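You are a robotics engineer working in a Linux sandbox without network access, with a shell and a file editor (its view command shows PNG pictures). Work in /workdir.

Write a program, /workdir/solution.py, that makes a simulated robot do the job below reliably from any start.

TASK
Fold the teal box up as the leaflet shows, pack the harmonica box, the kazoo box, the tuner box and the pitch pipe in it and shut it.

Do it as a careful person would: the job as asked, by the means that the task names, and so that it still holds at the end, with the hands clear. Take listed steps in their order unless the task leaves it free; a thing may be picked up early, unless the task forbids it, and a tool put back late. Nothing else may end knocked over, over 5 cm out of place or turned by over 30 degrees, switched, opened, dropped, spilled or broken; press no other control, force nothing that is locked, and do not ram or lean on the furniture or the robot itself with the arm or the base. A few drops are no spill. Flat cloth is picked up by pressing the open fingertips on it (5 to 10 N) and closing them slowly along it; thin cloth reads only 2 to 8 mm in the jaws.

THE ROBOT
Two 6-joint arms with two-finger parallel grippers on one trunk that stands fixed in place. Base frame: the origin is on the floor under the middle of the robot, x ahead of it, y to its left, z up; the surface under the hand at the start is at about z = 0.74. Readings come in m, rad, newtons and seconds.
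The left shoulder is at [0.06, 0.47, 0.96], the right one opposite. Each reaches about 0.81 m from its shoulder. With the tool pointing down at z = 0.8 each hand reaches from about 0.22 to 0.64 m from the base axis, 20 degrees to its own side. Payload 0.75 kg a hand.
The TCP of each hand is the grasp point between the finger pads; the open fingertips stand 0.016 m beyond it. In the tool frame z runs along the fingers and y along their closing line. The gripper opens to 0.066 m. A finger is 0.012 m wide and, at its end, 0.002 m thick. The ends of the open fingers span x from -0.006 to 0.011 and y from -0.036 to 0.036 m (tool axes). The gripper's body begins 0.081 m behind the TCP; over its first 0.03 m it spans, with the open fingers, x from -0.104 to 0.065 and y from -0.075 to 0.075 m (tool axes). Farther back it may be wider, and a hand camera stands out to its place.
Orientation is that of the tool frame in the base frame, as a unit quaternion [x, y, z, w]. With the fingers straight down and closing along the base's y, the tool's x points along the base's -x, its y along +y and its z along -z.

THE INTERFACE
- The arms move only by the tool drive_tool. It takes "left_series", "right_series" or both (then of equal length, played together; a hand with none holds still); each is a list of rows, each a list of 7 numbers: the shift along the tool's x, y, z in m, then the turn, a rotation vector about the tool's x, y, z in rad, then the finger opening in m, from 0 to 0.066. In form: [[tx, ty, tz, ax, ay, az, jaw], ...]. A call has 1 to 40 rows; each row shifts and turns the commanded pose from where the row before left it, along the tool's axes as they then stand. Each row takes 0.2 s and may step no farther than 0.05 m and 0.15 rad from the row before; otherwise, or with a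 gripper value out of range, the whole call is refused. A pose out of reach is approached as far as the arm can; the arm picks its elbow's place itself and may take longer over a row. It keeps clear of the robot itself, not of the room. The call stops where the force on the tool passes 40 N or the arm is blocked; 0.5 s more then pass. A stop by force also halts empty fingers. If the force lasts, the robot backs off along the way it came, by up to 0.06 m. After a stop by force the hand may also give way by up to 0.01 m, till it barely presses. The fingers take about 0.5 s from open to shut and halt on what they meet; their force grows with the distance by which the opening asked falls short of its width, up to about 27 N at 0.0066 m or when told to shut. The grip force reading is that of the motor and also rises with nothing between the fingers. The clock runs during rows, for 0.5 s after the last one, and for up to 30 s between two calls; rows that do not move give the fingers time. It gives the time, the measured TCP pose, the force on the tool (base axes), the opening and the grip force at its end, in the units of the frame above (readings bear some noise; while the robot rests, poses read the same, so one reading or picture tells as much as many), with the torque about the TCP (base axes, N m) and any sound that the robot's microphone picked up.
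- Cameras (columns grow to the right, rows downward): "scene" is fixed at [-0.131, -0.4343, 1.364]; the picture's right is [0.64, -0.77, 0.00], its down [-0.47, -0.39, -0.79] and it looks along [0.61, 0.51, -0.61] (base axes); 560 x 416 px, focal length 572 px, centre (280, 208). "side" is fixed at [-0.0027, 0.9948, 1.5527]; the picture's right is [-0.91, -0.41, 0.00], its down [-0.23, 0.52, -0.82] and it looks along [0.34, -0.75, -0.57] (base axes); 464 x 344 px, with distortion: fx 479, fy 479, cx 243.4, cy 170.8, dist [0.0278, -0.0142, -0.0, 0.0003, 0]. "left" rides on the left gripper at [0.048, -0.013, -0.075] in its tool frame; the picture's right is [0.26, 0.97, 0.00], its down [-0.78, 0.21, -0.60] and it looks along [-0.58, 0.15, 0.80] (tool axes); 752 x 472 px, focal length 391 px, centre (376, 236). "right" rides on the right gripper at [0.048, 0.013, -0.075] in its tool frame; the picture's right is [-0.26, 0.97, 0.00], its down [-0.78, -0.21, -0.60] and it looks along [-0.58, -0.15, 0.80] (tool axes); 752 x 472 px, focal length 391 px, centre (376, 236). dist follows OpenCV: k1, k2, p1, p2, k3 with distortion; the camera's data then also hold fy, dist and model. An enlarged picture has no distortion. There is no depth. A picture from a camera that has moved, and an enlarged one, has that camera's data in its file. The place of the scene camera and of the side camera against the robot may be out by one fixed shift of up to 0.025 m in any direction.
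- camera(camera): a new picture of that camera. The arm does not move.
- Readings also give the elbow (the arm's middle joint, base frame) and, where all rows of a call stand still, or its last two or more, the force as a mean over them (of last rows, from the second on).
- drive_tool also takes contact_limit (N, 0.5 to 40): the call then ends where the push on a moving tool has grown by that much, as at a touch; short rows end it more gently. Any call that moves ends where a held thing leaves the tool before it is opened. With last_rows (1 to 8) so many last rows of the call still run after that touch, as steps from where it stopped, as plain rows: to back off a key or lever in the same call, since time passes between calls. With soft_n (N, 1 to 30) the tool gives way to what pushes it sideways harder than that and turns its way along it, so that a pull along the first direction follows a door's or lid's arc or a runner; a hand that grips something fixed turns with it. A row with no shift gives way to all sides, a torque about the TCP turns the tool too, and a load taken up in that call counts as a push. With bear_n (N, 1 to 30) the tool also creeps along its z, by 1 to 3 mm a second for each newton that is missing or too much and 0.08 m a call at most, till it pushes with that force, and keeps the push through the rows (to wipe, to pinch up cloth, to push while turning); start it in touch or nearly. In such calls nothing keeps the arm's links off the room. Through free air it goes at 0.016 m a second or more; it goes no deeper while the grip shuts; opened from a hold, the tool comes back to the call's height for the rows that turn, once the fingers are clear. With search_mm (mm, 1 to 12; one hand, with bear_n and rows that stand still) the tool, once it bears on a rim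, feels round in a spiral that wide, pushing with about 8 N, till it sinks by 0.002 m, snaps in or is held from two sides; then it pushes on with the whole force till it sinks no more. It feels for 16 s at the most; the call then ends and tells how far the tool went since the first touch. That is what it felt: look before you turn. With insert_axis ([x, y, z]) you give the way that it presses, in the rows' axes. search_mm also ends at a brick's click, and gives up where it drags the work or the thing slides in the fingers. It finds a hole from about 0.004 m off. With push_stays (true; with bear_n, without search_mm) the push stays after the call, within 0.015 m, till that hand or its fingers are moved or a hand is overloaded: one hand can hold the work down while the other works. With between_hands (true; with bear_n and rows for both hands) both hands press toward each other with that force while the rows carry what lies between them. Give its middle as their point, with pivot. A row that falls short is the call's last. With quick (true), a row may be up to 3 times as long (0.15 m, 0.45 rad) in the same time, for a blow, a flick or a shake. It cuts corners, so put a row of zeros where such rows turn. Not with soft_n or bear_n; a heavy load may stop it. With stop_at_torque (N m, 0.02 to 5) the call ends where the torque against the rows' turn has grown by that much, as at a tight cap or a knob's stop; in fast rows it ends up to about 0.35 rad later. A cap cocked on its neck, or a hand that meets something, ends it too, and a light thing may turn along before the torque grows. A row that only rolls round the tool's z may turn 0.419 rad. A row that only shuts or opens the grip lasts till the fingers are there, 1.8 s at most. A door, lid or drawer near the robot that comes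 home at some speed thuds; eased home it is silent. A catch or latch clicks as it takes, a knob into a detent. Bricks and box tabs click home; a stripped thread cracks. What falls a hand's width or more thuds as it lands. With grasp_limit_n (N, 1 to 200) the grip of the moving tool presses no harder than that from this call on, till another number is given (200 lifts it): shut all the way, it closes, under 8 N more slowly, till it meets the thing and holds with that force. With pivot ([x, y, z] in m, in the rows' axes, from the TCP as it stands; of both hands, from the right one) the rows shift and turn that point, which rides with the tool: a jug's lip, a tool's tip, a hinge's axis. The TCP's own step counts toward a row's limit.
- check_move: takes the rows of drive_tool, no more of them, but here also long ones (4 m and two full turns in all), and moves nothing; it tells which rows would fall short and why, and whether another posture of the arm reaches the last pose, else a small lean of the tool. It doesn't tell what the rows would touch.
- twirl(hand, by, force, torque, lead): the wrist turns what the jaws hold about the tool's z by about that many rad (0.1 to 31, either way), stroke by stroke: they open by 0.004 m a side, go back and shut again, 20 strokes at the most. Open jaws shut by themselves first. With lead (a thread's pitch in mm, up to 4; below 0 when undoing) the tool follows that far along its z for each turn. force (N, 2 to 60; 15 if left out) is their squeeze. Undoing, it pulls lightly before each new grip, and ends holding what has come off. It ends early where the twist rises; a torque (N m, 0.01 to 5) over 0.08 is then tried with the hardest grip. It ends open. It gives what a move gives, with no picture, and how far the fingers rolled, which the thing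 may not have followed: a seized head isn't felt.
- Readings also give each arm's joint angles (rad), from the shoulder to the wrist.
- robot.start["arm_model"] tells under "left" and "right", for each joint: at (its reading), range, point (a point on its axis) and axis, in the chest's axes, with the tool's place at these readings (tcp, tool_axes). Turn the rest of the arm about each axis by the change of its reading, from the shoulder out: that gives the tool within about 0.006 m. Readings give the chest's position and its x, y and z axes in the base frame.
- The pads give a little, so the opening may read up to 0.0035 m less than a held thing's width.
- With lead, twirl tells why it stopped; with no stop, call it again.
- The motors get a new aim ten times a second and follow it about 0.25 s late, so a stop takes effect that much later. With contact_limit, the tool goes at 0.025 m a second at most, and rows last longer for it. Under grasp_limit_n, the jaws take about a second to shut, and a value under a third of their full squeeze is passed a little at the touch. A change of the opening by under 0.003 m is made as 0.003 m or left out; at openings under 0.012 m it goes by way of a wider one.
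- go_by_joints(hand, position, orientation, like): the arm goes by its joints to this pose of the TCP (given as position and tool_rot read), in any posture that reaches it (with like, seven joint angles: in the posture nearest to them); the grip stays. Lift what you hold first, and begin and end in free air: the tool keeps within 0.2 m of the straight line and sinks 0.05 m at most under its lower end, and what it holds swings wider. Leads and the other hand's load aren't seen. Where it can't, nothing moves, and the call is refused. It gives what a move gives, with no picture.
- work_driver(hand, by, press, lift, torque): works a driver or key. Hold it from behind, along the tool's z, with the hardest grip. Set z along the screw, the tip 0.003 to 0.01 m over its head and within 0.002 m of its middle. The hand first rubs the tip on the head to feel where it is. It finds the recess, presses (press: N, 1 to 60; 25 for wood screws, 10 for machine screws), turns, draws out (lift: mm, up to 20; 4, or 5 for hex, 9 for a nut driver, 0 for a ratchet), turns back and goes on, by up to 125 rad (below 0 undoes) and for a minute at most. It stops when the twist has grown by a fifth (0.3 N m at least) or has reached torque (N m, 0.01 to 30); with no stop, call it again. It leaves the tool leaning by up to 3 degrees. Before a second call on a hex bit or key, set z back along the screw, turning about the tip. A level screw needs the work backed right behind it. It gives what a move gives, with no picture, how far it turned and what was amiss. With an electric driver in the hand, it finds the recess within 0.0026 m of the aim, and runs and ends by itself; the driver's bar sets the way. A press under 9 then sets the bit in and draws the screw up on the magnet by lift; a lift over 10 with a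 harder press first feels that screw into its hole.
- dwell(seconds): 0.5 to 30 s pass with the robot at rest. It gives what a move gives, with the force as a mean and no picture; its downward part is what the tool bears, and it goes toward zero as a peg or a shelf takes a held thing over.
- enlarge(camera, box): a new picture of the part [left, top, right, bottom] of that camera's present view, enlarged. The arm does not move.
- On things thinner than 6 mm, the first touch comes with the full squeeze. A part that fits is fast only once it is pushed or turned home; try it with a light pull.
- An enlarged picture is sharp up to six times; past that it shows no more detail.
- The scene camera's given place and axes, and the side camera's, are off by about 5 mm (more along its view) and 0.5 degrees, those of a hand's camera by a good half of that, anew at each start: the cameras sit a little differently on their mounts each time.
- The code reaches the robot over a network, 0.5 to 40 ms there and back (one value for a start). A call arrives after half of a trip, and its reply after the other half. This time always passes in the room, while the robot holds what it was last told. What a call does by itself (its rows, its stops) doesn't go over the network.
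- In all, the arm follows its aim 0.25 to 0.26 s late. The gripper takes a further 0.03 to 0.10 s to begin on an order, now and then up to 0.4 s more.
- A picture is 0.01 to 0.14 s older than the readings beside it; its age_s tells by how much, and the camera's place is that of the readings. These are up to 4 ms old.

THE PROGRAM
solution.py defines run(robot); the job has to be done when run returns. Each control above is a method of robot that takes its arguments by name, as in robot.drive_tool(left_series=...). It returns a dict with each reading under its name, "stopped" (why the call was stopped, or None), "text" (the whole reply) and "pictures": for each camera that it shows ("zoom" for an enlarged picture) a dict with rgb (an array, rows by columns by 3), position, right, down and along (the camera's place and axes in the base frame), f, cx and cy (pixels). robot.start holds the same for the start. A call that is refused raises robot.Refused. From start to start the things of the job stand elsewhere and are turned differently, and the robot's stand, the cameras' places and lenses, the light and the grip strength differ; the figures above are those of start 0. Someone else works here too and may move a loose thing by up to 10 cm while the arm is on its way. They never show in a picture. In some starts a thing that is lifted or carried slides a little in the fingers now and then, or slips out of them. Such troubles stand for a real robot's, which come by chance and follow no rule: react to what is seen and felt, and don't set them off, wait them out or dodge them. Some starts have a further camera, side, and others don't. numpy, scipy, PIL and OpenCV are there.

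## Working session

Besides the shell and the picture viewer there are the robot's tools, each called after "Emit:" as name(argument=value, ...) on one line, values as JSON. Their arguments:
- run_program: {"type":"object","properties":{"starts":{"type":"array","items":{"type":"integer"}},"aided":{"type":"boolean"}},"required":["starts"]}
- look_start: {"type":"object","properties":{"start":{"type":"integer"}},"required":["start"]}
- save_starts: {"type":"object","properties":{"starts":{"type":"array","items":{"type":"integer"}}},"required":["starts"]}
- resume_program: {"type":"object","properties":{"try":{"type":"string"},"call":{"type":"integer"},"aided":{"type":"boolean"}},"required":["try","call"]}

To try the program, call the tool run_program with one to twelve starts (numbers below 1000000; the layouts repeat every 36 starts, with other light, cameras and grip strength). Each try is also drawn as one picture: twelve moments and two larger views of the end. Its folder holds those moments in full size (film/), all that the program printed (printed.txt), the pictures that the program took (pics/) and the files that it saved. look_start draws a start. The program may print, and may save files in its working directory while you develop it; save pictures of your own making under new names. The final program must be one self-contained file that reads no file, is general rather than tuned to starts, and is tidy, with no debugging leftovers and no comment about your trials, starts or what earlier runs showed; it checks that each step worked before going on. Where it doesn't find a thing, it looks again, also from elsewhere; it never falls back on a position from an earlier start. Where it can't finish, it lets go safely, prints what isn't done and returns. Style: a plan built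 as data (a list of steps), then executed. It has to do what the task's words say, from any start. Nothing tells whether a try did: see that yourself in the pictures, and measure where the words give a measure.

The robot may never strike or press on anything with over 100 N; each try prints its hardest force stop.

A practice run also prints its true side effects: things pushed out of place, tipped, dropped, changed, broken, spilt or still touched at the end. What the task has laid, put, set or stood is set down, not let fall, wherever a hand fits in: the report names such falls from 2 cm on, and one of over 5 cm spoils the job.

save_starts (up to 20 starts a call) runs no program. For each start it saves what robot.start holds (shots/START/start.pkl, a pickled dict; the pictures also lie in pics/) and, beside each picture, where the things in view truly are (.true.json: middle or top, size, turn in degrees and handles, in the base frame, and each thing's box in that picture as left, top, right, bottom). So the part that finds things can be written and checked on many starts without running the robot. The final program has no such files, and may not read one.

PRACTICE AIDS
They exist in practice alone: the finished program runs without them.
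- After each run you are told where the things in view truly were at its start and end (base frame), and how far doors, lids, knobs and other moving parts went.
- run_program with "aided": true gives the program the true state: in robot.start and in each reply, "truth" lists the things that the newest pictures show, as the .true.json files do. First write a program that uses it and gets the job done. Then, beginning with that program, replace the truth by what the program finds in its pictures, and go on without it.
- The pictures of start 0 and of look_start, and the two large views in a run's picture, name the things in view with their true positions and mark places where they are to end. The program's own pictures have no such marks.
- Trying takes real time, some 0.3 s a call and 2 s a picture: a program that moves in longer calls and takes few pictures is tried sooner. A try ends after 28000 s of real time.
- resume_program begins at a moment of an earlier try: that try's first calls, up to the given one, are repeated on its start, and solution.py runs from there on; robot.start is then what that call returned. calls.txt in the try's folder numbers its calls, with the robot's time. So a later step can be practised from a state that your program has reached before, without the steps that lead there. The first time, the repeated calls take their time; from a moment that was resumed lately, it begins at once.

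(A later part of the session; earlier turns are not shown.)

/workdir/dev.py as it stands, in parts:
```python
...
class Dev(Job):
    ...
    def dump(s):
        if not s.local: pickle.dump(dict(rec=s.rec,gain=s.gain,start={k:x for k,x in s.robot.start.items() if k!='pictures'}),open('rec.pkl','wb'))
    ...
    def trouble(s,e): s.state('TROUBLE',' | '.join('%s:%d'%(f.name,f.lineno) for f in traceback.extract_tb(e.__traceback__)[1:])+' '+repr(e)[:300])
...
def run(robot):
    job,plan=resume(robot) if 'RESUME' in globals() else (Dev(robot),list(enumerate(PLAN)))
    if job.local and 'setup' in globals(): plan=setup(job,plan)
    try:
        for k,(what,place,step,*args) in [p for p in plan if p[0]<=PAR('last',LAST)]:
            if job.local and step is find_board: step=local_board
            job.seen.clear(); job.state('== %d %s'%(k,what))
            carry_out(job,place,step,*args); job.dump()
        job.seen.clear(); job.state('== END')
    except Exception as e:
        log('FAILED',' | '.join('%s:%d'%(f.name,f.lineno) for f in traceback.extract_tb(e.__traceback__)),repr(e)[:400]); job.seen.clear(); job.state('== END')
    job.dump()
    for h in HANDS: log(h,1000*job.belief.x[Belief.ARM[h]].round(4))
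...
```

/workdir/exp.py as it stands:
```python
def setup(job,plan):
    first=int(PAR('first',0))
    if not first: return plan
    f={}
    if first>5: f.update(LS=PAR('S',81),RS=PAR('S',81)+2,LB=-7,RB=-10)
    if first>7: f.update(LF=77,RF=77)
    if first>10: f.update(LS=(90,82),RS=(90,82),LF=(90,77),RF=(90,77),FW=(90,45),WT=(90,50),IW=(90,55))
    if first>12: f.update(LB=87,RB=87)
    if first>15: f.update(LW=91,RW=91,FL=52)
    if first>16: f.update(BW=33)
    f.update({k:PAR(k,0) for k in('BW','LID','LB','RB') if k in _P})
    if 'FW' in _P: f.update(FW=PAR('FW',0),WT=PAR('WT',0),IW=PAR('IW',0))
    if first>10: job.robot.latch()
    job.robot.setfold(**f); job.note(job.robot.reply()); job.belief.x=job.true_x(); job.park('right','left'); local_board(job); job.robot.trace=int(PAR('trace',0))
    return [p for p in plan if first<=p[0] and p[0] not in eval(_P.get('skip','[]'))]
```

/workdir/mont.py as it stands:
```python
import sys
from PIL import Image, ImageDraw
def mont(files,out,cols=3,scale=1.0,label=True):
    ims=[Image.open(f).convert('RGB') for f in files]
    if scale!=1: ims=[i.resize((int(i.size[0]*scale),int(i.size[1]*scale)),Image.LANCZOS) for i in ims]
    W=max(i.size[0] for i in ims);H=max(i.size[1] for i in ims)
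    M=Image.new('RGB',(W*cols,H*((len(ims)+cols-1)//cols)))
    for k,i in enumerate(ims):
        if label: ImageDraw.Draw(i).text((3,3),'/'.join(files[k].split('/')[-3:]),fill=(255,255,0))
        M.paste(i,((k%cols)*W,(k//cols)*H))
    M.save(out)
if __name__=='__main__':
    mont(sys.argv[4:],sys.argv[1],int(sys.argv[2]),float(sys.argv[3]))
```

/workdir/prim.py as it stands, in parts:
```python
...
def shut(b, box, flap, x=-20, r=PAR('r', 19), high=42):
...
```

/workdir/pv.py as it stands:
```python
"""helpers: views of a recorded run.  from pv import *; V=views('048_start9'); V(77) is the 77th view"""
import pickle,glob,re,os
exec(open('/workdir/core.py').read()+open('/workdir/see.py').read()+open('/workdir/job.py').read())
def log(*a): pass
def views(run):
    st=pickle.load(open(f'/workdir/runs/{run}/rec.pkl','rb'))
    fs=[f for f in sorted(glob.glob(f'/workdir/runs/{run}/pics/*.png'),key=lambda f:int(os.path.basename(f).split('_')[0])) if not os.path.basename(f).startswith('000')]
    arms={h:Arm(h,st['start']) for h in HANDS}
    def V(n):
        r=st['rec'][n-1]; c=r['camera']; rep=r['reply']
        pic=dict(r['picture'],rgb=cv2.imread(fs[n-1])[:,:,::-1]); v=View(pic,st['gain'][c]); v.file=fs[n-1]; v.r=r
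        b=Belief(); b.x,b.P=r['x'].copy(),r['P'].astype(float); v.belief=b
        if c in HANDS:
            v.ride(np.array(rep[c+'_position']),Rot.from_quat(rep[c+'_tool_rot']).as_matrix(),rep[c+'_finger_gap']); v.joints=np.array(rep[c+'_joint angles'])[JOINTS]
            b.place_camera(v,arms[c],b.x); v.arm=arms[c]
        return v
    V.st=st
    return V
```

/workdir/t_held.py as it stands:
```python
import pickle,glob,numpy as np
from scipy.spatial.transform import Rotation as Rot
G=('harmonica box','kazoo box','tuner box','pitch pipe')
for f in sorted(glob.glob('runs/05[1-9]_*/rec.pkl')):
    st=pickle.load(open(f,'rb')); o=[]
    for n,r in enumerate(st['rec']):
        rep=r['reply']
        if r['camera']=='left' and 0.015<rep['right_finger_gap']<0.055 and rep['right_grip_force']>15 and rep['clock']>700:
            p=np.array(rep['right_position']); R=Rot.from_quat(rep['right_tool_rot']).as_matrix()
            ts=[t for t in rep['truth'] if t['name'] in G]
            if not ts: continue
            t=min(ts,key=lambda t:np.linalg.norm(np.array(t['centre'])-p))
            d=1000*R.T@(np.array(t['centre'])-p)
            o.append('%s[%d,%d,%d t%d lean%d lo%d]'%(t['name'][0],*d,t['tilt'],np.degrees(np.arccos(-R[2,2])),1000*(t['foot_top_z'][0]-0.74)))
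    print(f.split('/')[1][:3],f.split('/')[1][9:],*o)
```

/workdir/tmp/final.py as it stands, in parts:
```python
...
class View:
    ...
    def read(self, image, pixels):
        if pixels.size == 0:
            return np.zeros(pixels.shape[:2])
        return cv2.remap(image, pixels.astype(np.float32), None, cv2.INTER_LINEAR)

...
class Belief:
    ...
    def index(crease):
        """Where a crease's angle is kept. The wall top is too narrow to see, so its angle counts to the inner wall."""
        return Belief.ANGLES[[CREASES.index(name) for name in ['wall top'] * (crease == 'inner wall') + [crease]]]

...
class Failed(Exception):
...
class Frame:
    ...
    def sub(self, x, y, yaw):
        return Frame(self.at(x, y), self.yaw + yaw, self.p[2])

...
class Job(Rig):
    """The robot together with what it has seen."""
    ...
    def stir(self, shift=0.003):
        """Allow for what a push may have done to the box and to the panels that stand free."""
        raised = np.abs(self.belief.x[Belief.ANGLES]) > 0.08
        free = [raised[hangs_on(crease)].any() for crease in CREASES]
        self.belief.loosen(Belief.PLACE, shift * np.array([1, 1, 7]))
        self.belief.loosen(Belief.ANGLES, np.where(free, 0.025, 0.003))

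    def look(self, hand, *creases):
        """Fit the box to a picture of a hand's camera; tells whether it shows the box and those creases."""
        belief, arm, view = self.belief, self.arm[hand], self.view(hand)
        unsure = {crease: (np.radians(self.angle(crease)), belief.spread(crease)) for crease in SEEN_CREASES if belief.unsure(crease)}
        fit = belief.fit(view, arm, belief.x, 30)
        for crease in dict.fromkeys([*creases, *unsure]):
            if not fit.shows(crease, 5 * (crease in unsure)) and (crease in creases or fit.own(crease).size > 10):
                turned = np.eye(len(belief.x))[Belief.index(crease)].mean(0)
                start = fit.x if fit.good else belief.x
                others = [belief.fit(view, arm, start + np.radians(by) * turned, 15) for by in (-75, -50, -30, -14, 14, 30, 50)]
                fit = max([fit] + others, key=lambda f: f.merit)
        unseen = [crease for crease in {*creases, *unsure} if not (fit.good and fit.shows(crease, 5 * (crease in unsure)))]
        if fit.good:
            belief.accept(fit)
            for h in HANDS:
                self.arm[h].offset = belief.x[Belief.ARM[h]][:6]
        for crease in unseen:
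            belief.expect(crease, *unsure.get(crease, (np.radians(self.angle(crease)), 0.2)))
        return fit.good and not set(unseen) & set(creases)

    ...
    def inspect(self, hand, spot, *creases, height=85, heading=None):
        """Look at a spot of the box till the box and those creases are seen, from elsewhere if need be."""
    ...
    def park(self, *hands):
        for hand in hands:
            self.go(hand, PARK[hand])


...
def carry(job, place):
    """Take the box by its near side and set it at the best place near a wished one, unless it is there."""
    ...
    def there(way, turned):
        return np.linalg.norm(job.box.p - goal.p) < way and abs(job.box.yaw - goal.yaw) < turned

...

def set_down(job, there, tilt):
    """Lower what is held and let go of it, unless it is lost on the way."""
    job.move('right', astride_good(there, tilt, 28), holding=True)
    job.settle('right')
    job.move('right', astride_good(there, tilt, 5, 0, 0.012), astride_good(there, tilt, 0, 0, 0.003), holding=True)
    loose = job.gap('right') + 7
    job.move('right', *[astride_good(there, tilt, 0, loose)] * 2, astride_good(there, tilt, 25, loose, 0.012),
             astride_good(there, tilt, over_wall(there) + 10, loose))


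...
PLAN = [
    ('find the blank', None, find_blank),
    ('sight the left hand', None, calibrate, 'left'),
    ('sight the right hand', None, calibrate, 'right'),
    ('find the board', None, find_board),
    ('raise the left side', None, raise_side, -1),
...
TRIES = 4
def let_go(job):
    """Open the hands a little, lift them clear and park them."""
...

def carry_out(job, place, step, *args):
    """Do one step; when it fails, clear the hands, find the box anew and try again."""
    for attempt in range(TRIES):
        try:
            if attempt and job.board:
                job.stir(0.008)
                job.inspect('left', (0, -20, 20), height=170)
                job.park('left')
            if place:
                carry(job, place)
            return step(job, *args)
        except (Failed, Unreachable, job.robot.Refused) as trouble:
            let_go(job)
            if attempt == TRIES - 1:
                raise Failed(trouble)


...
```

```bash
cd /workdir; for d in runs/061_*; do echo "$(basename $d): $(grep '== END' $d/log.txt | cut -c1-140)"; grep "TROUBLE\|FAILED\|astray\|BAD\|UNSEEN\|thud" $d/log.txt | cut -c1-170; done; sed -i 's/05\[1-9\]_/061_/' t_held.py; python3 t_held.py
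```

```text
061_start111: 1510 == END box 351,82,-20 LS=90 RS=90 FW=89 BW=89 LF=90 RF=90 LB=90 RB=90 WT=93 IW=86 LID=94 FL=86 LW=90 RW=95 
061_start120: 1365 == END box 329,179,-15 LS=90 RS=90 FW=89 BW=89 LF=90 RF=90 LB=90 RB=90 WT=93 IW=86 LID=94 FL=86 LW=90 RW=95 
1043 look70 l UNSEEN 128/172 box 331,183,-15 | LS=89~0.4 sd0.8 err 0,-3,0 
1146 look81 l BAD 85/272 |  sd0.8 err -5,-4,-1 
1234 look94 l BAD 156/278 |  sd0.8 err 3,-5,1 
1237 look95 l BAD 146/290 |  sd0.8 err 3,-5,1 
061_start24: 1368 == END box 354,86,-20 LS=90 RS=90 FW=89 BW=88 LF=90 RF=90 LB=89 RB=89 WT=93 IW=86 LID=95 FL=85 LW=89 RW=91 
061_start25: 1416 == END box 358,87,-21 LS=90 RS=89 FW=89 BW=90 LF=90 RF=90 LB=90 RB=90 WT=92 IW=88 LID=93 FL=87 LW=93 RW=96 
    astray left [ 0.744 -3.512 16.065]
061_start39: 1453 == END box 353,84,-20 LS=90 RS=90 FW=89 BW=89 LF=90 RF=90 LB=90 RB=90 WT=93 IW=86 LID=93 FL=87 LW=92 RW=91 
256 look27 l UNSEEN 98/131 | LS=83~0.3 sd0.7 err 6,-1,0 
1130 look74 l UNSEEN 135/209 box 353,89,-20 | LS=89~0.5 sd0.7 err 5,-1,-0 
061_start57: 1462 == END box 371,84,-20 LS=90 RS=89 FW=89 BW=90 LF=90 RF=90 LB=90 RB=90 WT=88 IW=91 LID=93 FL=88 LW=89 RW=90 
061_start59: 1540 == END box 381,88,-21 LS=90 RS=89 FW=89 BW=90 LF=90 RF=90 LB=90 RB=90 WT=90 IW=89 LID=93 FL=87 LW=90 RW=97 
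061_start60: 1393 == END box 352,85,-20 LS=90 RS=89 FW=89 BW=90 LF=90 RF=90 LB=90 RB=90 WT=92 IW=87 LID=93 FL=88 LW=91 RW=94 
061_start61: 1429 == END box 354,83,-21 LS=90 RS=90 FW=89 BW=88 LF=90 RF=90 LB=90 RB=90 WT=93 IW=86 LID=94 FL=86 LW=91 RW=93 
061_start75: 1447 == END box 352,80,-19 LS=90 RS=90 FW=89 BW=90 LF=90 RF=90 LB=90 RB=90 WT=93 IW=86 LID=93 FL=87 LW=89 RW=92 
386 look34 l UNSEEN 116/184 | LS=85~0.4 sd1.0 err 5,-0,0 
405 look36 l UNSEEN 111/164 box 370,195,0 | LS=84~0.4 sd1.4 err 6,-2,-0 
061_start85: 1378 == END box 350,102,-20 LS=90 RS=90 FW=89 BW=89 LF=90 RF=90 LB=90 RB=90 WT=93 IW=87 LID=94 FL=86 LW=90 RW=95 
332 look31 l UNSEEN 74/96 RS=85 RF=-11 RB=-12 | RS=77~0.3 sd1.3 err -4,-2,0 RS-8
1147 look81 l BAD 84/270 |  sd0.7 err -7,0,-1 
061_start89: 1402 == END box 367,129,-20 LS=90 RS=89 FW=89 BW=90 LF=90 RF=90 LB=90 RB=90 WT=92 IW=87 LID=93 FL=88 LW=91 RW=95 
1204 look83 l BAD 162/279 |  sd0.8 err -1,2,-1 
061 111 h[-2,2,6 t4 lean18 lo72] k[-3,2,3 t1 lean21 lo78] k[-6,3,6 t1 lean15 lo76] t[-3,3,8 t4 lean24 lo73] p[0,3,9 t4 lean3 lo74]
061 120 h[5,-11,15 t3 lean40 lo68] k[8,-13,13 t3 lean37 lo70] t[0,-15,20 t2 lean43 lo71] p[11,-12,12 t3 lean26 lo71]
061 24 h[-5,7,10 t4 lean22 lo70] k[-5,7,8 t3 lean19 lo72] t[-9,9,12 t4 lean25 lo71] p[-8,7,10 t3 lean6 lo72]
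061 25 h[0,3,13 t3 lean23 lo69] k[-2,3,11 t4 lean20 lo74] t[-4,4,14 t4 lean26 lo73] p[-5,2,13 t0 lean10 lo73]
061 39 h[0,2,7 t4 lean18 lo73] k[-6,2,10 t0 lean27 lo78] t[0,3,8 t3 lean24 lo72] p[-2,3,7 t4 lean7 lo77]
061 57 h[3,0,16 t3 lean25 lo70] k[5,-2,14 t3 lean22 lo71] t[3,-2,14 t4 lean28 lo73] p[0,-4,14 t3 lean9 lo69]
061 59 h[-3,4,17 t4 lean26 lo70] k[0,4,14 t0 lean23 lo75] t[-12,4,18 t4 lean25 lo72] p[-3,3,17 t4 lean11 lo72]
061 60 h[-4,6,13 t3 lean19 lo71] k[-3,7,14 t4 lean19 lo73] t[-3,9,12 t3 lean24 lo72] p[-5,6,13 t4 lean7 lo74]
061 61 h[-1,2,13 t3 lean23 lo72] k[-2,2,11 t3 lean20 lo72] t[-2,3,13 t1 lean26 lo73] p[-4,3,13 t0 lean14 lo76]
061 75 h[-3,2,5 t3 lean18 lo74] k[-9,1,10 t3 lean24 lo73] t[-4,2,6 t4 lean21 lo75] p[-4,3,7 t4 lean3 lo74]
061 85 h[0,0,10 t3 lean23 lo75] k[2,0,11 t4 lean24 lo71] t[-13,7,28 t6 lean33 lo69] t[-10,3,20 t0 lean30 lo76] p[0,0,13 t3 lean11 lo71]
061 89 h[-6,0,13 t3 lean31 lo70] k[-6,0,16 t3 lean31 lo71] t[-13,0,18 t3 lean31 lo71] p[-3,1,10 t4 lean16 lo74]
```

```bash
cd /workdir; sed -n '/== 17/,/== 21/p' runs/061_start120/log.txt | grep -v "spot\|place" | cut -c1-120; echo; sed -n '/== 17/,/== 20/p' runs/061_start85/log.txt | grep -v "place"| cut -c1-120; sed -n '/== 5/,/== 6/p' runs/061_start85/log.txt | tail -12 | cut -c1-140; python3 - <<'E'
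from pv import *
fs=[views('061_start120')(n).file for n in (81,94,95)]+[views('061_start85')(81).file]
os.system('python3 mont.py tmp/m.png 2 0.8 '+' '.join(fs))
E
```

```text
1100 == 17 pack the harmonica box box 331,181,-15 LS=90 RS=90 FW=89 BW=32 LF=90 RF=90 LB=88 RB=89 WT=93 IW=86 FL=56 LW=9
1105 look75 l 259/266 |  sd0.8 err -0,-2,0 
1126   gripped tilt 35 gap 33.3 grip 26
1134 look79 l 235/255 |  sd0.9 err -2,-3,-0 
1144 == 18 pack the kazoo box box 334,182,-14 LS=90 RS=90 FW=89 BW=31 LF=90 RF=90 LB=88 RB=89 WT=93 IW=86 FL=56 LW=90 RW
1146 look81 l BAD 85/272 |  sd0.8 err -5,-4,-1 
1150 look82 l 216/293 |  sd0.8 err -4,-4,-1 
1170   gripped tilt 32 gap 28.3 grip 26
1178 look86 l 254/279 |  sd1.0 err -2,-5,-0 
1188 == 19 pack the tuner box box 335,183,-14 LS=90 RS=90 FW=89 BW=31 LF=90 RF=90 LB=88 RB=89 WT=93 IW=86 FL=56 LW=90 RW
1192 look88 l 240/282 |  sd0.8 err -2,-5,0 
1212   gripped tilt 38 gap 42.3 grip 26
1221 look92 l 240/261 |  sd0.9 err -1,-4,0 
1232 == 20 pack the pitch pipe box 331,184,-15 LS=89 RS=90 FW=89 BW=30 LF=90 RF=90 LB=88 RB=89 WT=93 IW=86 FL=56 LW=90 R
1234 look94 l BAD 156/278 |  sd0.8 err 3,-5,1 
1237 look95 l BAD 146/290 |  sd0.8 err 3,-5,1 
1243 look96 l 203/308 |  sd0.9 err 2,-5,1 
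1262   gripped tilt 20 gap 45.9 grip 26
1270 look100 l 287/298 |  sd1.1 err -2,-3,-0 
1280 == 21 see that all is packed box 329,183,-14 LS=90 RS=90 FW=89 BW=30 LF=90 RF=90 LB=88 RB=89 WT=93 IW=86 FL=56 LW=9

1102 == 17 pack the harmonica box box 351,106,-21 LS=90 RS=90 FW=89 BW=30 LF=90 RF=90 LB=89 RB=89 WT=93 IW=86 FL=53 LW=9
1108 look75 l 251/270 |  sd0.6 err -3,1,1 
   spot77 harmonica box cell 4 merit 1.26 err [-1. -2.] 2 z 0.759 tilt 0
   spot78 harmonica box cell 4 merit 0.91 err [-1.  2.] 2 z 0.759 tilt 0
   spot78 harmonica box cell 1 merit 0.77 err [-1.  1.] 0 z 0.759 tilt 0
1129   gripped tilt 21 gap 33.4 grip 23
1136 look79 l 223/256 |  sd0.9 err -4,0,1 
   spot80 harmonica box cell 4 merit 0.87 err [-0.  7.] 0 z 0.754 tilt 0
   spot80 harmonica box cell 1 merit 0.80 err [-0.  4.] 0 z 0.754 tilt 0
1145 == 18 pack the kazoo box box 354,106,-19 LS=90 RS=89 FW=89 BW=29 LF=90 RF=90 LB=89 RB=89 WT=93 IW=86 FL=53 LW=91 RW
1147 look81 l BAD 84/270 |  sd0.7 err -7,0,-1 
1150 look82 l 201/284 |  sd0.7 err -6,0,-1 
   spot84 kazoo box cell 4 merit 0.77 err [1. 0.] -1 z 0.759 tilt 0
   spot85 kazoo box cell 4 merit 0.81 err [-3.  4.] -1 z 0.759 tilt 0
   spot85 kazoo box cell 1 merit 0.62 err [-2.  3.] -1 z 0.759 tilt 0
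1172   gripped tilt 20 gap 28.6 grip 23
1178 look86 l 236/270 |  sd0.9 err -2,-1,-0 
   spot87 kazoo box cell 4 merit 0.85 err [-3.  1.] -1 z 0.754 tilt 0
   spot87 kazoo box cell 1 merit 0.84 err [-2.  0.] 0 z 0.754 tilt 0
1188 == 19 pack the tuner box box 354,106,-19 LS=90 RS=90 FW=89 BW=29 LF=90 RF=90 LB=89 RB=89 WT=93 IW=86 FL=53 LW=91 RW
1192 look88 l 198/272 |  sd0.7 err -3,-0,-0 
   spot90 tuner box cell 4 merit 1.12 err [-4.  0.] -1 z 0.759 tilt 0
   spot91 tuner box cell 4 merit 1.03 err [0. 4.] -1 z 0.759 tilt 0
   spot91 tuner box cell 1 merit 0.89 err [-1.  3.] 0 z 0.759 tilt 0
1212   gripped tilt 39 gap 47.0 grip 22
1220 look92 l 176/260 |  sd0.9 err -3,-0,-0 
   spot93 tuner box cell 4 merit 1.25 err [-2.  1.] 0 z 0.754 tilt 0
   spot93 tuner box cell 1 merit 1.00 err [-2.  3.] 1 z 0.754 tilt 0
1239   gripped box 351,106,-21 LB=84 tilt 30 gap 44.3 grip 23
1246 look94 l 172/218 |  sd0.9 err -2,0,1 
   spot95 tuner box cell 4 merit 1.14 err [-1.  2.] -7 z 0.754 tilt 0
   spot95 tuner box cell 1 merit 0.98 err [-2.  2.] 0 z 0.754 tilt 0
1256 == 20 pack the pitch pipe box 351,106,-21 LS=89 RS=90 FW=89 BW=29 LF=90 RF=90 LB=84 RB=89 WT=93 IW=86 FL=53 LW=91 R
263   fold 69 RS=70 gap 51.0 of 54.3
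270 look28 l 92/95 RS=33 | RS=33~1.0 sd1.3 err -5,0,1 
    touch z 0.6 press 14 F 23 u 0.3 gap 57.5 of 61.7 grip 3
284   fold 97 RS=104 gap 37.2 of 42.1
291 look29 l 90/95 RS=52 | RS=53~0.6 sd1.2 err -4,0,1 
    touch z 0.8 press 19 F 26 u 0.5 gap 51.2 of 57.3 grip 1
301   fold 107 box 390,203,-1 RS=112 gap 27.7 of 29.4
308 look30 l 84/84 box 387,204,-1 RS=57 | RS=58~0.7 sd1.5 err -4,-1,1 
322   laid 152 RS=148 RF=-23 RB=-23 
332 look31 l UNSEEN 74/96 RS=85 RF=-11 RB=-12 | RS=77~0.3 sd1.3 err -4,-2,0 RS-8
337 look32 l 122/126 | RS=86~0.4 sd0.9 err -5,0,0 
337 == 6 turn the left front ear in box 388,205,-2 LS=79 RS=85 LF=-5 RF=-11 LB=-5 RB=-12 
```

View /workdir/tmp/m.png

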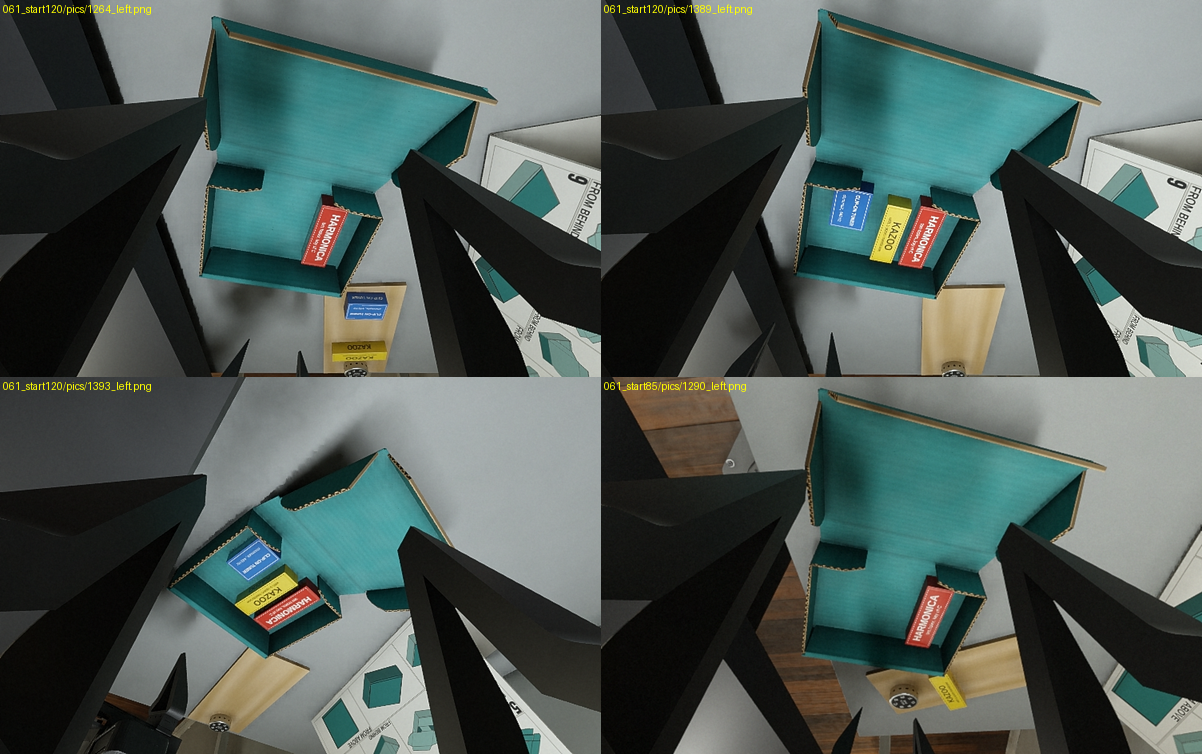

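```bash
cd /workdir; python3 - <<'E'
s=open('job.py').read()
a="""        set_down(job, there, tilt)
        job.goods[name] = there.sub(0, before, 0)
"""
assert s.count(a)==1
s=s.replace(a,"""        set_down(job, there, tilt)
        job.stir()
        job.goods[name] = there.sub(0, before, 0)
""")
open('job.py','w').write(s)
E
python3 final.py tmp/final.py; awk '/# ---- seeing the box/,/# ---- the robot and what it has seen/' tmp/final.py
```

```text
1898 lines, longest 142
# ---- seeing the box ----

TABLE = 0.74


def rectangle(x0, x1, y0, y1):
    return [(x0, y0), (x1, y0), (x1, y1), (x0, y1)]


def mirrored(outline):
    return [(-x, y) for x, y in outline[::-1]]


def blank():
    """The panels of the blank: parent, a point of the crease, its axis and convex outlines (mm, in the flat)."""
    tab = [(38.3, -181.3), (68.3, -181.3), (71.3, -178.3), (35.3, -178.3)]
    panels = {
        'floor': (None, (0, 0), (1, 0), [rectangle(-96.5, 96.5, -76.5, 76.5)]),
        'front wall': ('floor', (0, -76.5), (-1, 0), [rectangle(-98.5, 98.5, -124.6, -76.5)]),
        'wall top': ('front wall', (0, -124.6), (-1, 0), [rectangle(-94, 94, -131.5, -124.6)]),
        'inner wall': ('wall top', (0, -131.5), (-1, 0),
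                       [[(-91, -178.3), (91, -178.3), (94, -131.5), (-94, -131.5)], tab, mirrored(tab)]),
        'back wall': ('floor', (0, 76.5), (1, 0), [rectangle(-96.7, 96.7, 76.5, 124.5)]),
        'lid': ('back wall', (0, 124.5), (1, 0), [rectangle(-93, 93, 124.5, 267.5)]),
        'lid flap': ('lid', (0, 267.5), (1, 0), [[(-87.3, 267.5), (87.3, 267.5), (75.5, 307.3), (-75.5, 307.3)]])}
    for side, sx in (('left ', -1), ('right ', 1)):
        on = mirrored if sx < 0 else list
        panels[side + 'side'] = ('floor', (96.5 * sx, 0), (0, -sx), [on(rectangle(96.5, 145, -74, 74))])
        panels[side + 'front ear'] = (side + 'side', (0, -73.3), (-1, 0),
                                      [on([(100.3, -133.2), (132.7, -133.2), (143, -113.3), (143, -73.3), (100.3, -73.3)])])
        panels[side + 'back ear'] = (side + 'side', (0, 73.3), (1, 0),
                                     [on([(100.3, 73.3), (143, 73.3), (143, 108.2), (132.7, 128.2), (100.3, 128.2)])])
        panels[side + 'lid wing'] = ('lid', (92.5 * sx, 0), (0, -sx),
                                     [on([(93, 131), (100, 133.5), (108, 138.5), (115.5, 146), (123, 157), (132, 176),
                                          (132, 245.5), (93, 261)])])
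    return panels


PANELS = blank()
CREASES = list(PANELS)[1:]
SEEN_CREASES = [name for name in CREASES if name != 'wall top']


class Piece:
    """A convex piece of card: its bounding planes and points along its outline, in the flat."""

    def __init__(self, panel, outline):
        self.panel = panel
        corners = np.array(outline, float) / 1000
        sides = np.roll(corners, -1, 0) - corners
        lengths = np.linalg.norm(sides, axis=1)
        out = np.c_[sides[:, 1] / lengths, -sides[:, 0] / lengths, 0 * lengths]
        self.corners = np.array([(x, y, z) for x, y in corners for z in (0, 0.003)])
        self.normals = np.vstack([out, UP, -UP])
        self.levels = np.r_[(out[:, :2] * corners).sum(1), 0.003, 0]
        self.beyond = np.c_[corners + sides / 2, 0.0015 + 0 * lengths] + 0.0045 * out
        self.cut = np.zeros(len(self.normals), bool)
        spots = [(i, s) for i, length in enumerate(lengths) for s in np.linspace(0.003, length - 0.003, int(length / 0.005))]
        self.edge = np.repeat([i for i, s in spots], 2)
        self.points = np.array([np.r_[corners[i] + sides[i] * s / lengths[i], z] for i, s in spots for z in (0, 0.003)])

    def holds(self, points):
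        return (points @ self.normals.T < self.levels).all(1)


PIECES = [Piece(name, outline) for name, panel in PANELS.items() for outline in panel[3]]
for _piece in PIECES:
    _piece.cut[:-2] = ~np.any([other.holds(_piece.beyond) for other in PIECES], 0)


def unfold(place, angles):
    """Pose of every panel, and the twists of the creases, for a place (x, y, yaw) and crease angles."""
    poses, twists = {'floor': (turn(place[2] * UP), np.r_[place[:2], TABLE])}, []
    for name, angle in zip(CREASES, angles):
        parent, point, axis, _ = PANELS[name]
        (R, t), point, axis = poses[parent], np.r_[point, 1.5] / 1000, np.r_[axis, 0.0]
        r = turn(axis * angle)
        poses[name] = R @ r, t + R @ (point - r @ point)
        twists.append(twist(R @ axis, R @ point + t))
    return poses, np.array(twists)


def twist(axis, point):
    return np.r_[np.cross(point, axis), axis]


def hangs_on(name):
    return [] if name == 'floor' else [CREASES.index(name)] + hangs_on(PANELS[name][0])


def first_hit(eye, rays, poses):
    """For each ray the piece that it meets first (-1 for none), and whether it ends on anything but teal."""
    near, which, bare = np.full(len(rays), np.inf), np.full(len(rays), -1), np.ones(len(rays), bool)
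    for k, piece in enumerate(PIECES):
        R, t = poses[piece.panel]
        rate = rays @ R @ piece.normals.T + 1e-12
        s = (piece.levels - piece.normals @ (R.T @ (eye - t))) / rate
        entry = np.where(rate < 0, s, -np.inf)
        hit = (entry.max(1) < np.where(rate > 0, s, np.inf).min(1)) & (entry.max(1) > 0) & (entry.max(1) < near)
        near[hit], which[hit], bare[hit] = entry[hit].max(1), k, piece.cut[entry[hit].argmax(1)]
    return which, bare


FINGER = np.array([(x, y, z) for xs, ys, z in (((-4, 8), (-0.5, 3), 17.5), ((-25, 24), (4, 30), -50)) for x in xs for y in ys]) / 1000

GRIPPER = [np.array([(x, y, z) for xs, width, z in part for x in xs for y in (-width, width)]) / 1000
           for part in ((((-5, 9), 10, 17), ((-27, 30), 42, -70)), (((-25, 70), 75, -68), ((-40, 70), 75, -110)))]


class View:
    """A picture with even colours, and the place from which it was taken."""

    def __init__(self, picture, gain):
        self.rgb = cv2.GaussianBlur(picture['rgb'].astype(np.float32) * gain, (0, 0), 0.7)
        self.f, self.centre = picture['f'], np.array([picture['cx'], picture['cy']]) - 0.5
        self.eye = np.array(picture['position'], float)
        self.R = Rot.from_matrix(np.column_stack([picture['right'], picture['down'], picture['along']])).as_matrix()
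        self.open = np.ones(self.rgb.shape[:2], np.float32)
        self.coloured_ground = 0 * self.open
        red, green, blue = cv2.split(self.rgb)
        self.teal = np.minimum(green, 1.15 * blue) - red - 2 * np.maximum(blue - 1.15 * green, 0)
        self.teal_share = self.teal / (green + 14)

    def ride(self, p, R, gap):
        """Note how the camera sits on the tool, and blank out the fingers."""
        self.mount = R.T @ (self.eye - p), R.T @ self.R
        for sign in (1, -1):
            self.paint(self.open, ((FINGER + [0, gap / 2, 0]) * [1, sign, 1]) @ R.T + p, 0, 25)

    def hide(self, p, R):
        """Blank out the other hand."""
        for solid in (part @ R.T + p for part in GRIPPER):
            if self.pixels(solid)[1].min() > 0.02:
                self.paint(self.open, solid, 0, 5)

    def paint(self, image, solid, value, rim=1):
        outline = cv2.convexHull(self.pixels(solid)[0].astype(np.int32))
        cv2.fillConvexPoly(image, outline, value)
        cv2.polylines(image, [outline], True, 0, rim)

    def pixels(self, points):
        local = (points - self.eye) @ self.R
        depth = np.maximum(local[..., 2], 0.004)
        return local[..., :2] / depth[..., None] * self.f + self.centre, depth

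    def rays(self, pixels):
        return np.c_[(pixels - self.centre) / self.f, np.ones(len(pixels))] @ self.R.T

    def read(self, image, pixels):
        if pixels.size == 0:
            return np.zeros(pixels.shape[:2])
        return cv2.remap(image, pixels.astype(np.float32), None, cv2.INTER_LINEAR)

    def colours(self):
        """Hue in degrees, how surely there is a colour at all, and brightness against that of the table."""
        hue, saturation, value = cv2.split(cv2.cvtColor(self.rgb, cv2.COLOR_RGB2HSV))
        light = np.percentile(value[(saturation < 0.25) & (self.open > 0)], 75)
        return hue, np.clip(((saturation - 0.1) * value - 7) / 14, 0, 1), value / light

    def outline(self, poses):
        """Points of the box where teal should give way to something else in this picture, with normals that way."""
        rows = []
        for k, piece in enumerate(PIECES):
            R, t = poses[piece.panel]
            rows.append(np.c_[piece.points @ R.T + t, np.cross(UP, piece.normals[piece.edge]) @ R.T, 20 * k + piece.edge])
        rows = np.vstack(rows)
        at, depth = self.pixels(rows[:, :3])
        normal = (self.pixels(rows[:, :3] + 1e-4 * rows[:, 3:6])[0] - at) @ [[0, 1], [-1, 0]]
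        normal /= np.linalg.norm(normal, axis=1)[:, None] + 1e-12
        across = at + np.array([-2.7, -0.7, 0.7, 2.7])[:, None, None] * normal
        keep = (depth > 0.05) & (self.read(self.open, across).min(0) > 0.99)
        rows, at, depth, normal = (a[keep] for a in (rows, at, depth, normal))
        hit, bare = (a.reshape(4, -1) for a in first_hit(self.eye, self.rays(across[:, keep].reshape(-1, 2)), poses))
        line = rows[:, 6].astype(int)
        keep = (bare[0] == bare[1]) & (bare[1] != bare[2]) & (bare[2] == bare[3]) & (hit[1:3] == line // 20).any(0)
        normal[bare[0]] *= -1
        return tuple(a[keep] for a in (rows[:, :3], line, at, depth, normal))

    def crossings(self, at, normal, reach):
        """Up to four places along each normal, nearest first, where teal ends."""
        steps = np.arange(-reach - 4, reach + 4.5, 0.5)
        line = at[:, None] + steps[:, None] * normal[:, None]
        amount, share, seen = (self.read(image, line) for image in (self.teal, self.teal_share, self.open))
        teal = share > 0.22
        i, k = np.nonzero(teal[:, 3:-12] & teal[:, 7:-8] & ~teal[:, 8:-7] & (seen[:, :-15] > 0.99) & (seen[:, 15:] > 0.99))
        near = amount[i[:, None], k[:, None] + np.arange(2, 13)]
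        high, low = near[:, :4].max(1, initial=0), np.maximum(near[:, 6:].min(1, initial=255), -10)
        near = np.minimum.accumulate(np.where(np.arange(11) < near[:, :4].argmax(1)[:, None], high[:, None], near), 1)
        level = (high + low)[:, None] / 2
        where = steps[k + 2] + 0.5 * np.clip((near[:, :-1] - level) / (near[:, :-1] - near[:, 1:] + 1e-6), 0, 1).sum(1)
        found = np.full((len(at), 4), 1e3)
        count = np.zeros(len(at), int)
        for j in np.argsort(np.abs(where)):
            if count[i[j]] < 4 and high[j] - low[j] > 12:
                found[i[j], count[i[j]]] = where[j]
                count[i[j]] += 1
        return found


def match(views, solids, score, middle, radius, yaws, cell):
    """Where near a middle, and how turned, convex solids best cover the pixels of a score; gives shift, turn and merit."""
    size = max(np.linalg.norm((solid - middle)[:, :2], axis=1).max() for solid in solids) + 0.02
    size += max((solid[:, 2] - middle[2]).max() for solid in solids)
    half, n = int(size / cell), int(radius / cell)
    grid = np.arange(-half - n, half + n + 1) * cell
    plane = middle + np.stack(np.broadcast_arrays(grid[None], grid[:, None], 0), -1)
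    total, area = np.zeros((len(yaws), 2 * n + 1, 2 * n + 1)), 0
    for view in views:
        flat = view.read(score(view) * view.open, view.pixels(plane)[0])
        for k, yaw in enumerate(yaws):
            shape = np.zeros((2 * half + 1,) * 2, np.uint8)
            for solid in solids:
                rays = (solid - middle) @ Rz(yaw).T + middle - view.eye
                spots = view.eye + rays * ((middle[2] - view.eye[2]) / np.minimum(rays[:, 2], -0.01))[:, None]
                cv2.fillConvexPoly(shape, cv2.convexHull(np.int32(16 * (half + (spots - middle)[:, :2] / cell))), 1, shift=4)
            rim = cv2.dilate(shape, np.ones((7, 7))) - shape
            total[k] += cv2.matchTemplate(flat, np.float32(shape) - 0.5 * np.float32(rim), cv2.TM_CCORR)
        area += shape.sum()
    k, row, column = np.unravel_index(total.argmax(), total.shape)
    return cell * np.array([column - n, row - n, 0]), yaws[k], total.max() / area


def teal_score(view):
    return np.clip((view.teal_share - 0.15) * 10, -0.3, 1)


def hue_score(middle, width):
    def score(view):
        hue, sure, _ = view.colours()
        no_glare = np.clip(10 * (0.82 - view.rgb.min(2) / (view.rgb.max(2) + 1)), 0, 1)
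        return np.float32(sure * no_glare * np.where(np.abs((hue - middle + 180) % 360 - 180) < width, 1, -1))
    return score


def metal_score(view):
    """Black, or without colour over a coloured ground, since the pitch pipe may glare."""
    _, sure, light = view.colours()
    return np.float32(0.6 * ((1 - sure) * np.clip(3.2 - 4 * light, view.coloured_ground, 1) - sure))


def board_score(view):
    hue, sure, light = view.colours()
    wood = np.where((hue > 27) & (hue < 44), 1, np.where(view.teal_share > 0.1, -1, 0.6))
    return np.float32(np.clip(5 * light - 2, 0, 1) * (sure * wood + sure - 1))


class Belief:
    """What is known of both arms' errors, of the box's place and of its creases, with the uncertainty of it all."""
    ARM = {'left': slice(0, 12), 'right': slice(12, 24)}
    PLACE, ANGLES, SLACK = np.arange(24, 27), np.arange(27, 41), np.arange(41, 47)
    PLAY = np.repeat([0.0005, 0.0015], 3)

    def __init__(self):
        self.x = np.zeros(47)
        arm = [0.012] * 3 + [0.04] * 3 + [0.003] * 3 + [0.005] * 3
        self.P = np.diag(np.r_[arm, arm, 0.03, 0.03, 0.1, [0.002] * 14, self.PLAY] ** 2)

    def loosen(self, index, spread):
        self.P[index, index] += np.square(spread)

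    @staticmethod
    def index(crease):
        """Where a crease's angle is kept. The wall top is too narrow to see, so its angle counts to the inner wall."""
        return Belief.ANGLES[[CREASES.index(name) for name in ['wall top'] * (crease == 'inner wall') + [crease]]]

    def unsure(self, crease):
        return doubt(self.P, crease)

    def spread(self, crease):
        k = self.index(crease)
        return np.sqrt(self.P[np.ix_(k, k)].sum())

    def expect(self, crease, angle, spread):
        k = self.index(crease)
        self.reset(k, angle / len(k), 0.002)
        self.P[np.ix_(k, k)] += (spread / len(k)) ** 2

    def solids(self, x):
        poses = unfold(x[self.PLACE], x[self.ANGLES])[0]
        return [piece.corners @ poses[piece.panel][0].T + poses[piece.panel][1] for piece in PIECES]

    def place_camera(self, view, arm, x):
        """Set the view's camera by the state x; gives the twists by which the state moves it."""
        own, slack = x[self.ARM[arm.name]], x[self.SLACK]
        p, R, axes, points = arm.chain(view.joints + own[:6])
        view.eye = p + R @ (view.mount[0] + own[6:9] + slack[:3])
        view.R = R @ turn(own[9:] + slack[3:]) @ view.mount[1]
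        loose = [np.r_[axis, 0, 0, 0] for axis in R.T] + [twist(axis, view.eye) for axis in R.T]
        twists = np.zeros((47, 6))
        twists[self.ARM[arm.name]] = [twist(*joint) for joint in zip(axes, points)] + loose
        twists[self.SLACK] = loose
        return twists

    def compare(self, view, arm, x, reach):
        """Offsets of the picture's edges from the box's outline, their spread, and how the state changes them."""
        twists = -self.place_camera(view, arm, x)
        poses, twists[self.ANGLES] = unfold(x[self.PLACE], x[self.ANGLES])
        twists[self.PLACE] = [np.eye(6)[0], np.eye(6)[1], twist(UP, poses['floor'][1])]
        points, line, at, depth, normal = view.outline(poses)
        pull = np.c_[normal * view.f, -(normal * (at - view.centre)).sum(1)] / depth[:, None] @ view.R.T
        J = np.c_[pull, np.cross(points, pull)] @ twists.T
        piece = line // 20
        J[:, self.ANGLES] *= MOVED_BY[piece]
        noise = np.hypot(0.5, 0.0003 * view.f / depth)
        return view.crossings(at, normal, reach), J, noise, np.sqrt(1 + np.bincount(line)[line] / 3), piece, at

    def fit(self, view, arm, x, widest):
        """Refine x on the picture; gives the state, its covariance, and which outline points found their edge."""
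        prior = np.linalg.inv(self.P)
        for width in [w for w in (24, 12, 6, 3) if w < widest] + [1.5, 1.2]:
            found, J, noise, shared, piece, at = self.compare(view, arm, x, 3 * width + 2)
            scale = np.maximum(np.minimum(width, np.sqrt(((J @ self.P) * J).sum(1))), 1.3 * noise)
            step, information = np.zeros(47), prior
            for _ in range(6):
                offset = np.take_along_axis(found, np.abs(found - (J @ step)[:, None]).argmin(1)[:, None], 1)[:, 0]
                miss = np.abs(offset - J @ step) / scale
                weight = (miss < 4) / (1 + miss ** 2) ** 2 / (np.maximum(noise, scale / 3) * shared) ** 2
                information = prior + J.T @ (J * weight[:, None])
                step = np.linalg.solve(information, J.T @ (weight * offset) + prior @ (self.x - x))
            x = x + step
        return Fit(x, np.linalg.inv(information), np.abs(offset - J @ step) < 2.5 * noise, piece, at)

    def accept(self, fit):
        self.x, self.P = fit.x.copy(), fit.P.copy()
        self.reset(self.SLACK, 0, self.PLAY)

    def reset(self, index, value, spread):
        self.x[index], self.P[index], self.P[:, index] = value, 0, 0
        self.loosen(index, spread)


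class Fit:
    """A state fitted to a picture, and which points of the outline found their edge."""

    def __init__(self, x, P, found, piece, at):
        self.x, self.P, self.found, self.piece, self.at = x, P, found, piece, at
        self.merit = 2 * found.sum() - len(found)
        self.good = found.sum() >= max(25, 0.6 * len(found))

    def own(self, crease):
        return self.found[MOVED_BY[self.piece, CREASES.index(crease)]]

    def shows(self, crease, least):
        own = self.own(crease)
        return own.sum() >= max(least, 0.65 * len(own)) and not doubt(self.P, crease)


def doubt(P, crease):
    k = Belief.index(crease)
    return P[np.ix_(k, k)].sum() > np.radians(3.5) ** 2


MOVED_BY = np.array([np.isin(np.arange(14), hangs_on(piece.panel)) for piece in PIECES])


def even_gain(rgb):
    """Gains that make the grey table top grey."""
    pixels = rgb.reshape(-1, 3)[::7].astype(np.float32)
    pixels = pixels[(pixels.min(1) > 0.72 * pixels.max(1)) & (pixels.max(1) > 70) & (pixels.max(1) < 245)]
    grey = np.median(pixels / pixels.mean(1)[:, None], 0)
    return np.float32(1 / grey)


# ---- the robot and what it has seen ----
```

```bash
cd /workdir; python3 - <<'E'
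s=open('job.py').read()
a=s.index("def carry_out(")
s=s[:a]+'''def carry_out(job, what, place, step, *args):
    """Do one step; when it fails, clear the hands, find the box anew and try again. Tells whether it was done."""
    for attempt in range(TRIES):
        try:
            if attempt and job.board:
                job.stir(0.008)
                job.inspect('left', (0, -20, 20), height=170)
                job.park('left')
            if place:
                carry(job, place)
            step(job, *args)
            return True
        except (Failed, Unreachable, ValueError, job.robot.Refused) as trouble:
            job.trouble(trouble)  #D
            print('Could not %s: %s' % (what, trouble))
            let_go(job)
    return False


def run(robot):
    job = Job(robot)
    for k, entry in enumerate(PLAN):
        if not carry_out(job, *entry):
            print('Not done: %s.' % '; '.join(what for what, *_ in PLAN[k:]))
            return
    print('The box is folded, packed and shut.')
'''
open('job.py','w').write(s)
d=open('dev.py').read()
d=d.replace("carry_out(job,place,step,*args); job.dump()","ok=carry_out(job,what,place,step,*args); job.dump()\n            if not ok: raise Failed(what)")
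open('dev.py','w').write(d)
E
python3 final.py tmp/final.py
sed 's/^        unseen = \[crease for crease in {/        self.shown = view, fit\n&/' tmp/final.py | cat - dev.py exp.py > tmp/final_dev.py
(W=f1 SOL=/workdir/tmp/final.py OMP_NUM_THREADS=1 python3 lsim.py 7 > tmp/f1.txt 2>&1 &) ; CFG="var=0.02 IW=1.03" W=f2 SOL=/workdir/tmp/final_dev.py OMP_NUM_THREADS=1 python3 lsim.py 22 > tmp/f2.txt 2>&1; tail -8 tmp/f1.txt | cut -c1-300; grep "== \|FAIL\|Could" tmp/f2.txt | cut -c1-150 | tail -8
```

```text
1897 lines, longest 142
133 == 10 press the tabs home box 377,192,0 LS=89 RS=89 FW=89 LF=90 RF=90 LB=-7 RB=-10 WT=81 IW=98 
143   bears WT=90 IW=89 left z 52.6 push 29 F [-1.  1. 37.]
152   bears left z 52.3 push 29 F [ 1. -1. 38.]
158 look9 l 158/158 WT=83 IW=96 | FW=89~0.6 sd1.9
158 == END box 377,193,0 LS=89 RS=89 FW=89 LF=90 RF=90 LB=-7 RB=-10 WT=83 IW=96 
left [0. 0. 0. 0. 0. 0. 0. 0. 0. 0. 0. 0.]
right [0. 0. 0. 0. 0. 0. 0. 0. 0. 0. 0. 0.]
sim 138s real 26s
867 == 16 raise the back wall box 409,117,6 LS=89 RS=89 FW=89 LF=90 RF=90 LB=93 RB=94 WT=81 IW=99 FL=52 LW=90 RW=90 
932 == 17 pack the harmonica box box 362,92,-19 LS=89 RS=89 FW=89 BW=40 LF=90 RF=90 LB=93 RB=94 WT=82 IW=97 FL=51 LW=90 RW=90 
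967 == 18 pack the kazoo box box 362,92,-19 LS=89 RS=89 FW=89 BW=40 LF=90 RF=90 LB=93 RB=94 WT=81 IW=99 FL=51 LW=90 RW=90 
997 == 19 pack the tuner box box 362,92,-19 LS=89 RS=89 FW=89 BW=40 LF=90 RF=90 LB=93 RB=94 WT=81 IW=99 FL=51 LW=90 RW=90 
1030 == 20 pack the pitch pipe box 361,92,-19 LS=89 RS=89 FW=89 BW=40 LF=90 RF=90 LB=93 RB=94 WT=81 IW=99 FL=51 LW=90 RW=90 
1061 == 21 see that all is packed box 361,92,-19 LS=89 RS=89 FW=89 BW=40 LF=90 RF=90 LB=93 RB=94 WT=81 IW=99 FL=51 LW=90 RW=90 
1067 == 22 shut the lid box 361,92,-19 LS=89 RS=89 FW=89 BW=40 LF=90 RF=90 LB=93 RB=94 WT=81 IW=99 FL=51 LW=90 RW=90 
1129 == END box 361,88,-19 LS=90 RS=90 FW=89 BW=87 LF=90 RF=90 LB=90 RB=90 WT=80 IW=99 LID=95 FL=85 LW=90 RW=90 
```

```bash
cd /workdir; head -12 tmp/f1.txt | cut -c1-420; cp job.py job_062.py; python3 final.py; cp solution.py final_062.py; grep -n "#" solution.py | grep -v "# ----" | cut -c1-170
```

```text
Could not sight the left hand: the left camera does not find the blank
Could not sight the left hand: the left camera does not find the blank
Could not sight the left hand: the left camera does not find the blank
Could not sight the left hand: the left camera does not find the blank
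Not done: sight the left hand; sight the right hand; find the board; raise the left side; raise the right side; turn the left front ear in; turn the right front ear in; bend the inner wall; raise the front wall and roll the inner wall over; press the tabs home; turn the left back ear in; turn the right back ear in; fold the left wing; fold the right wing; fold the flap; raise the back wall; pack the harmonica box; pa
board at [ 0.417 -0.154] -18.0 err [0. 0.] 0.0
14 == 8 bend the inner wall box 371,199,0 LS=80 RS=82 LF=77 RF=77 LB=-7 RB=-10 
18 look1 l 204/204 | IW=0~0.1 sd6.7
    touch z 0.3 press 12 F 20 u -4.1 gap 59.6 of 61.5 grip 10
28   fold 38 WT=20 IW=15 gap 49.3 of 58.0
33 look2 l 204/204 WT=5 IW=1 | IW=6~0.5 sd6.7
    touch z -0.2 press 12 F 19 u -0.3 gap 60.4 of 62.2 grip 9
1897 lines, longest 142
1051:# A wished place (x, y, yaw), the points of the box that the wrists must get to and room that the fingers need (mm),
1052:# the least x, the least distance from the table's edge, and how far off the box may stay (m).
1628:# Width, length and height (mm), the colour to go by, the place in the box, how far the hand may lean there,
1629:# how far before its middle the thing may be gripped, and how far before or behind its place it may lie.
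1834:# What is done, where the box has to stand for it, and how.
```

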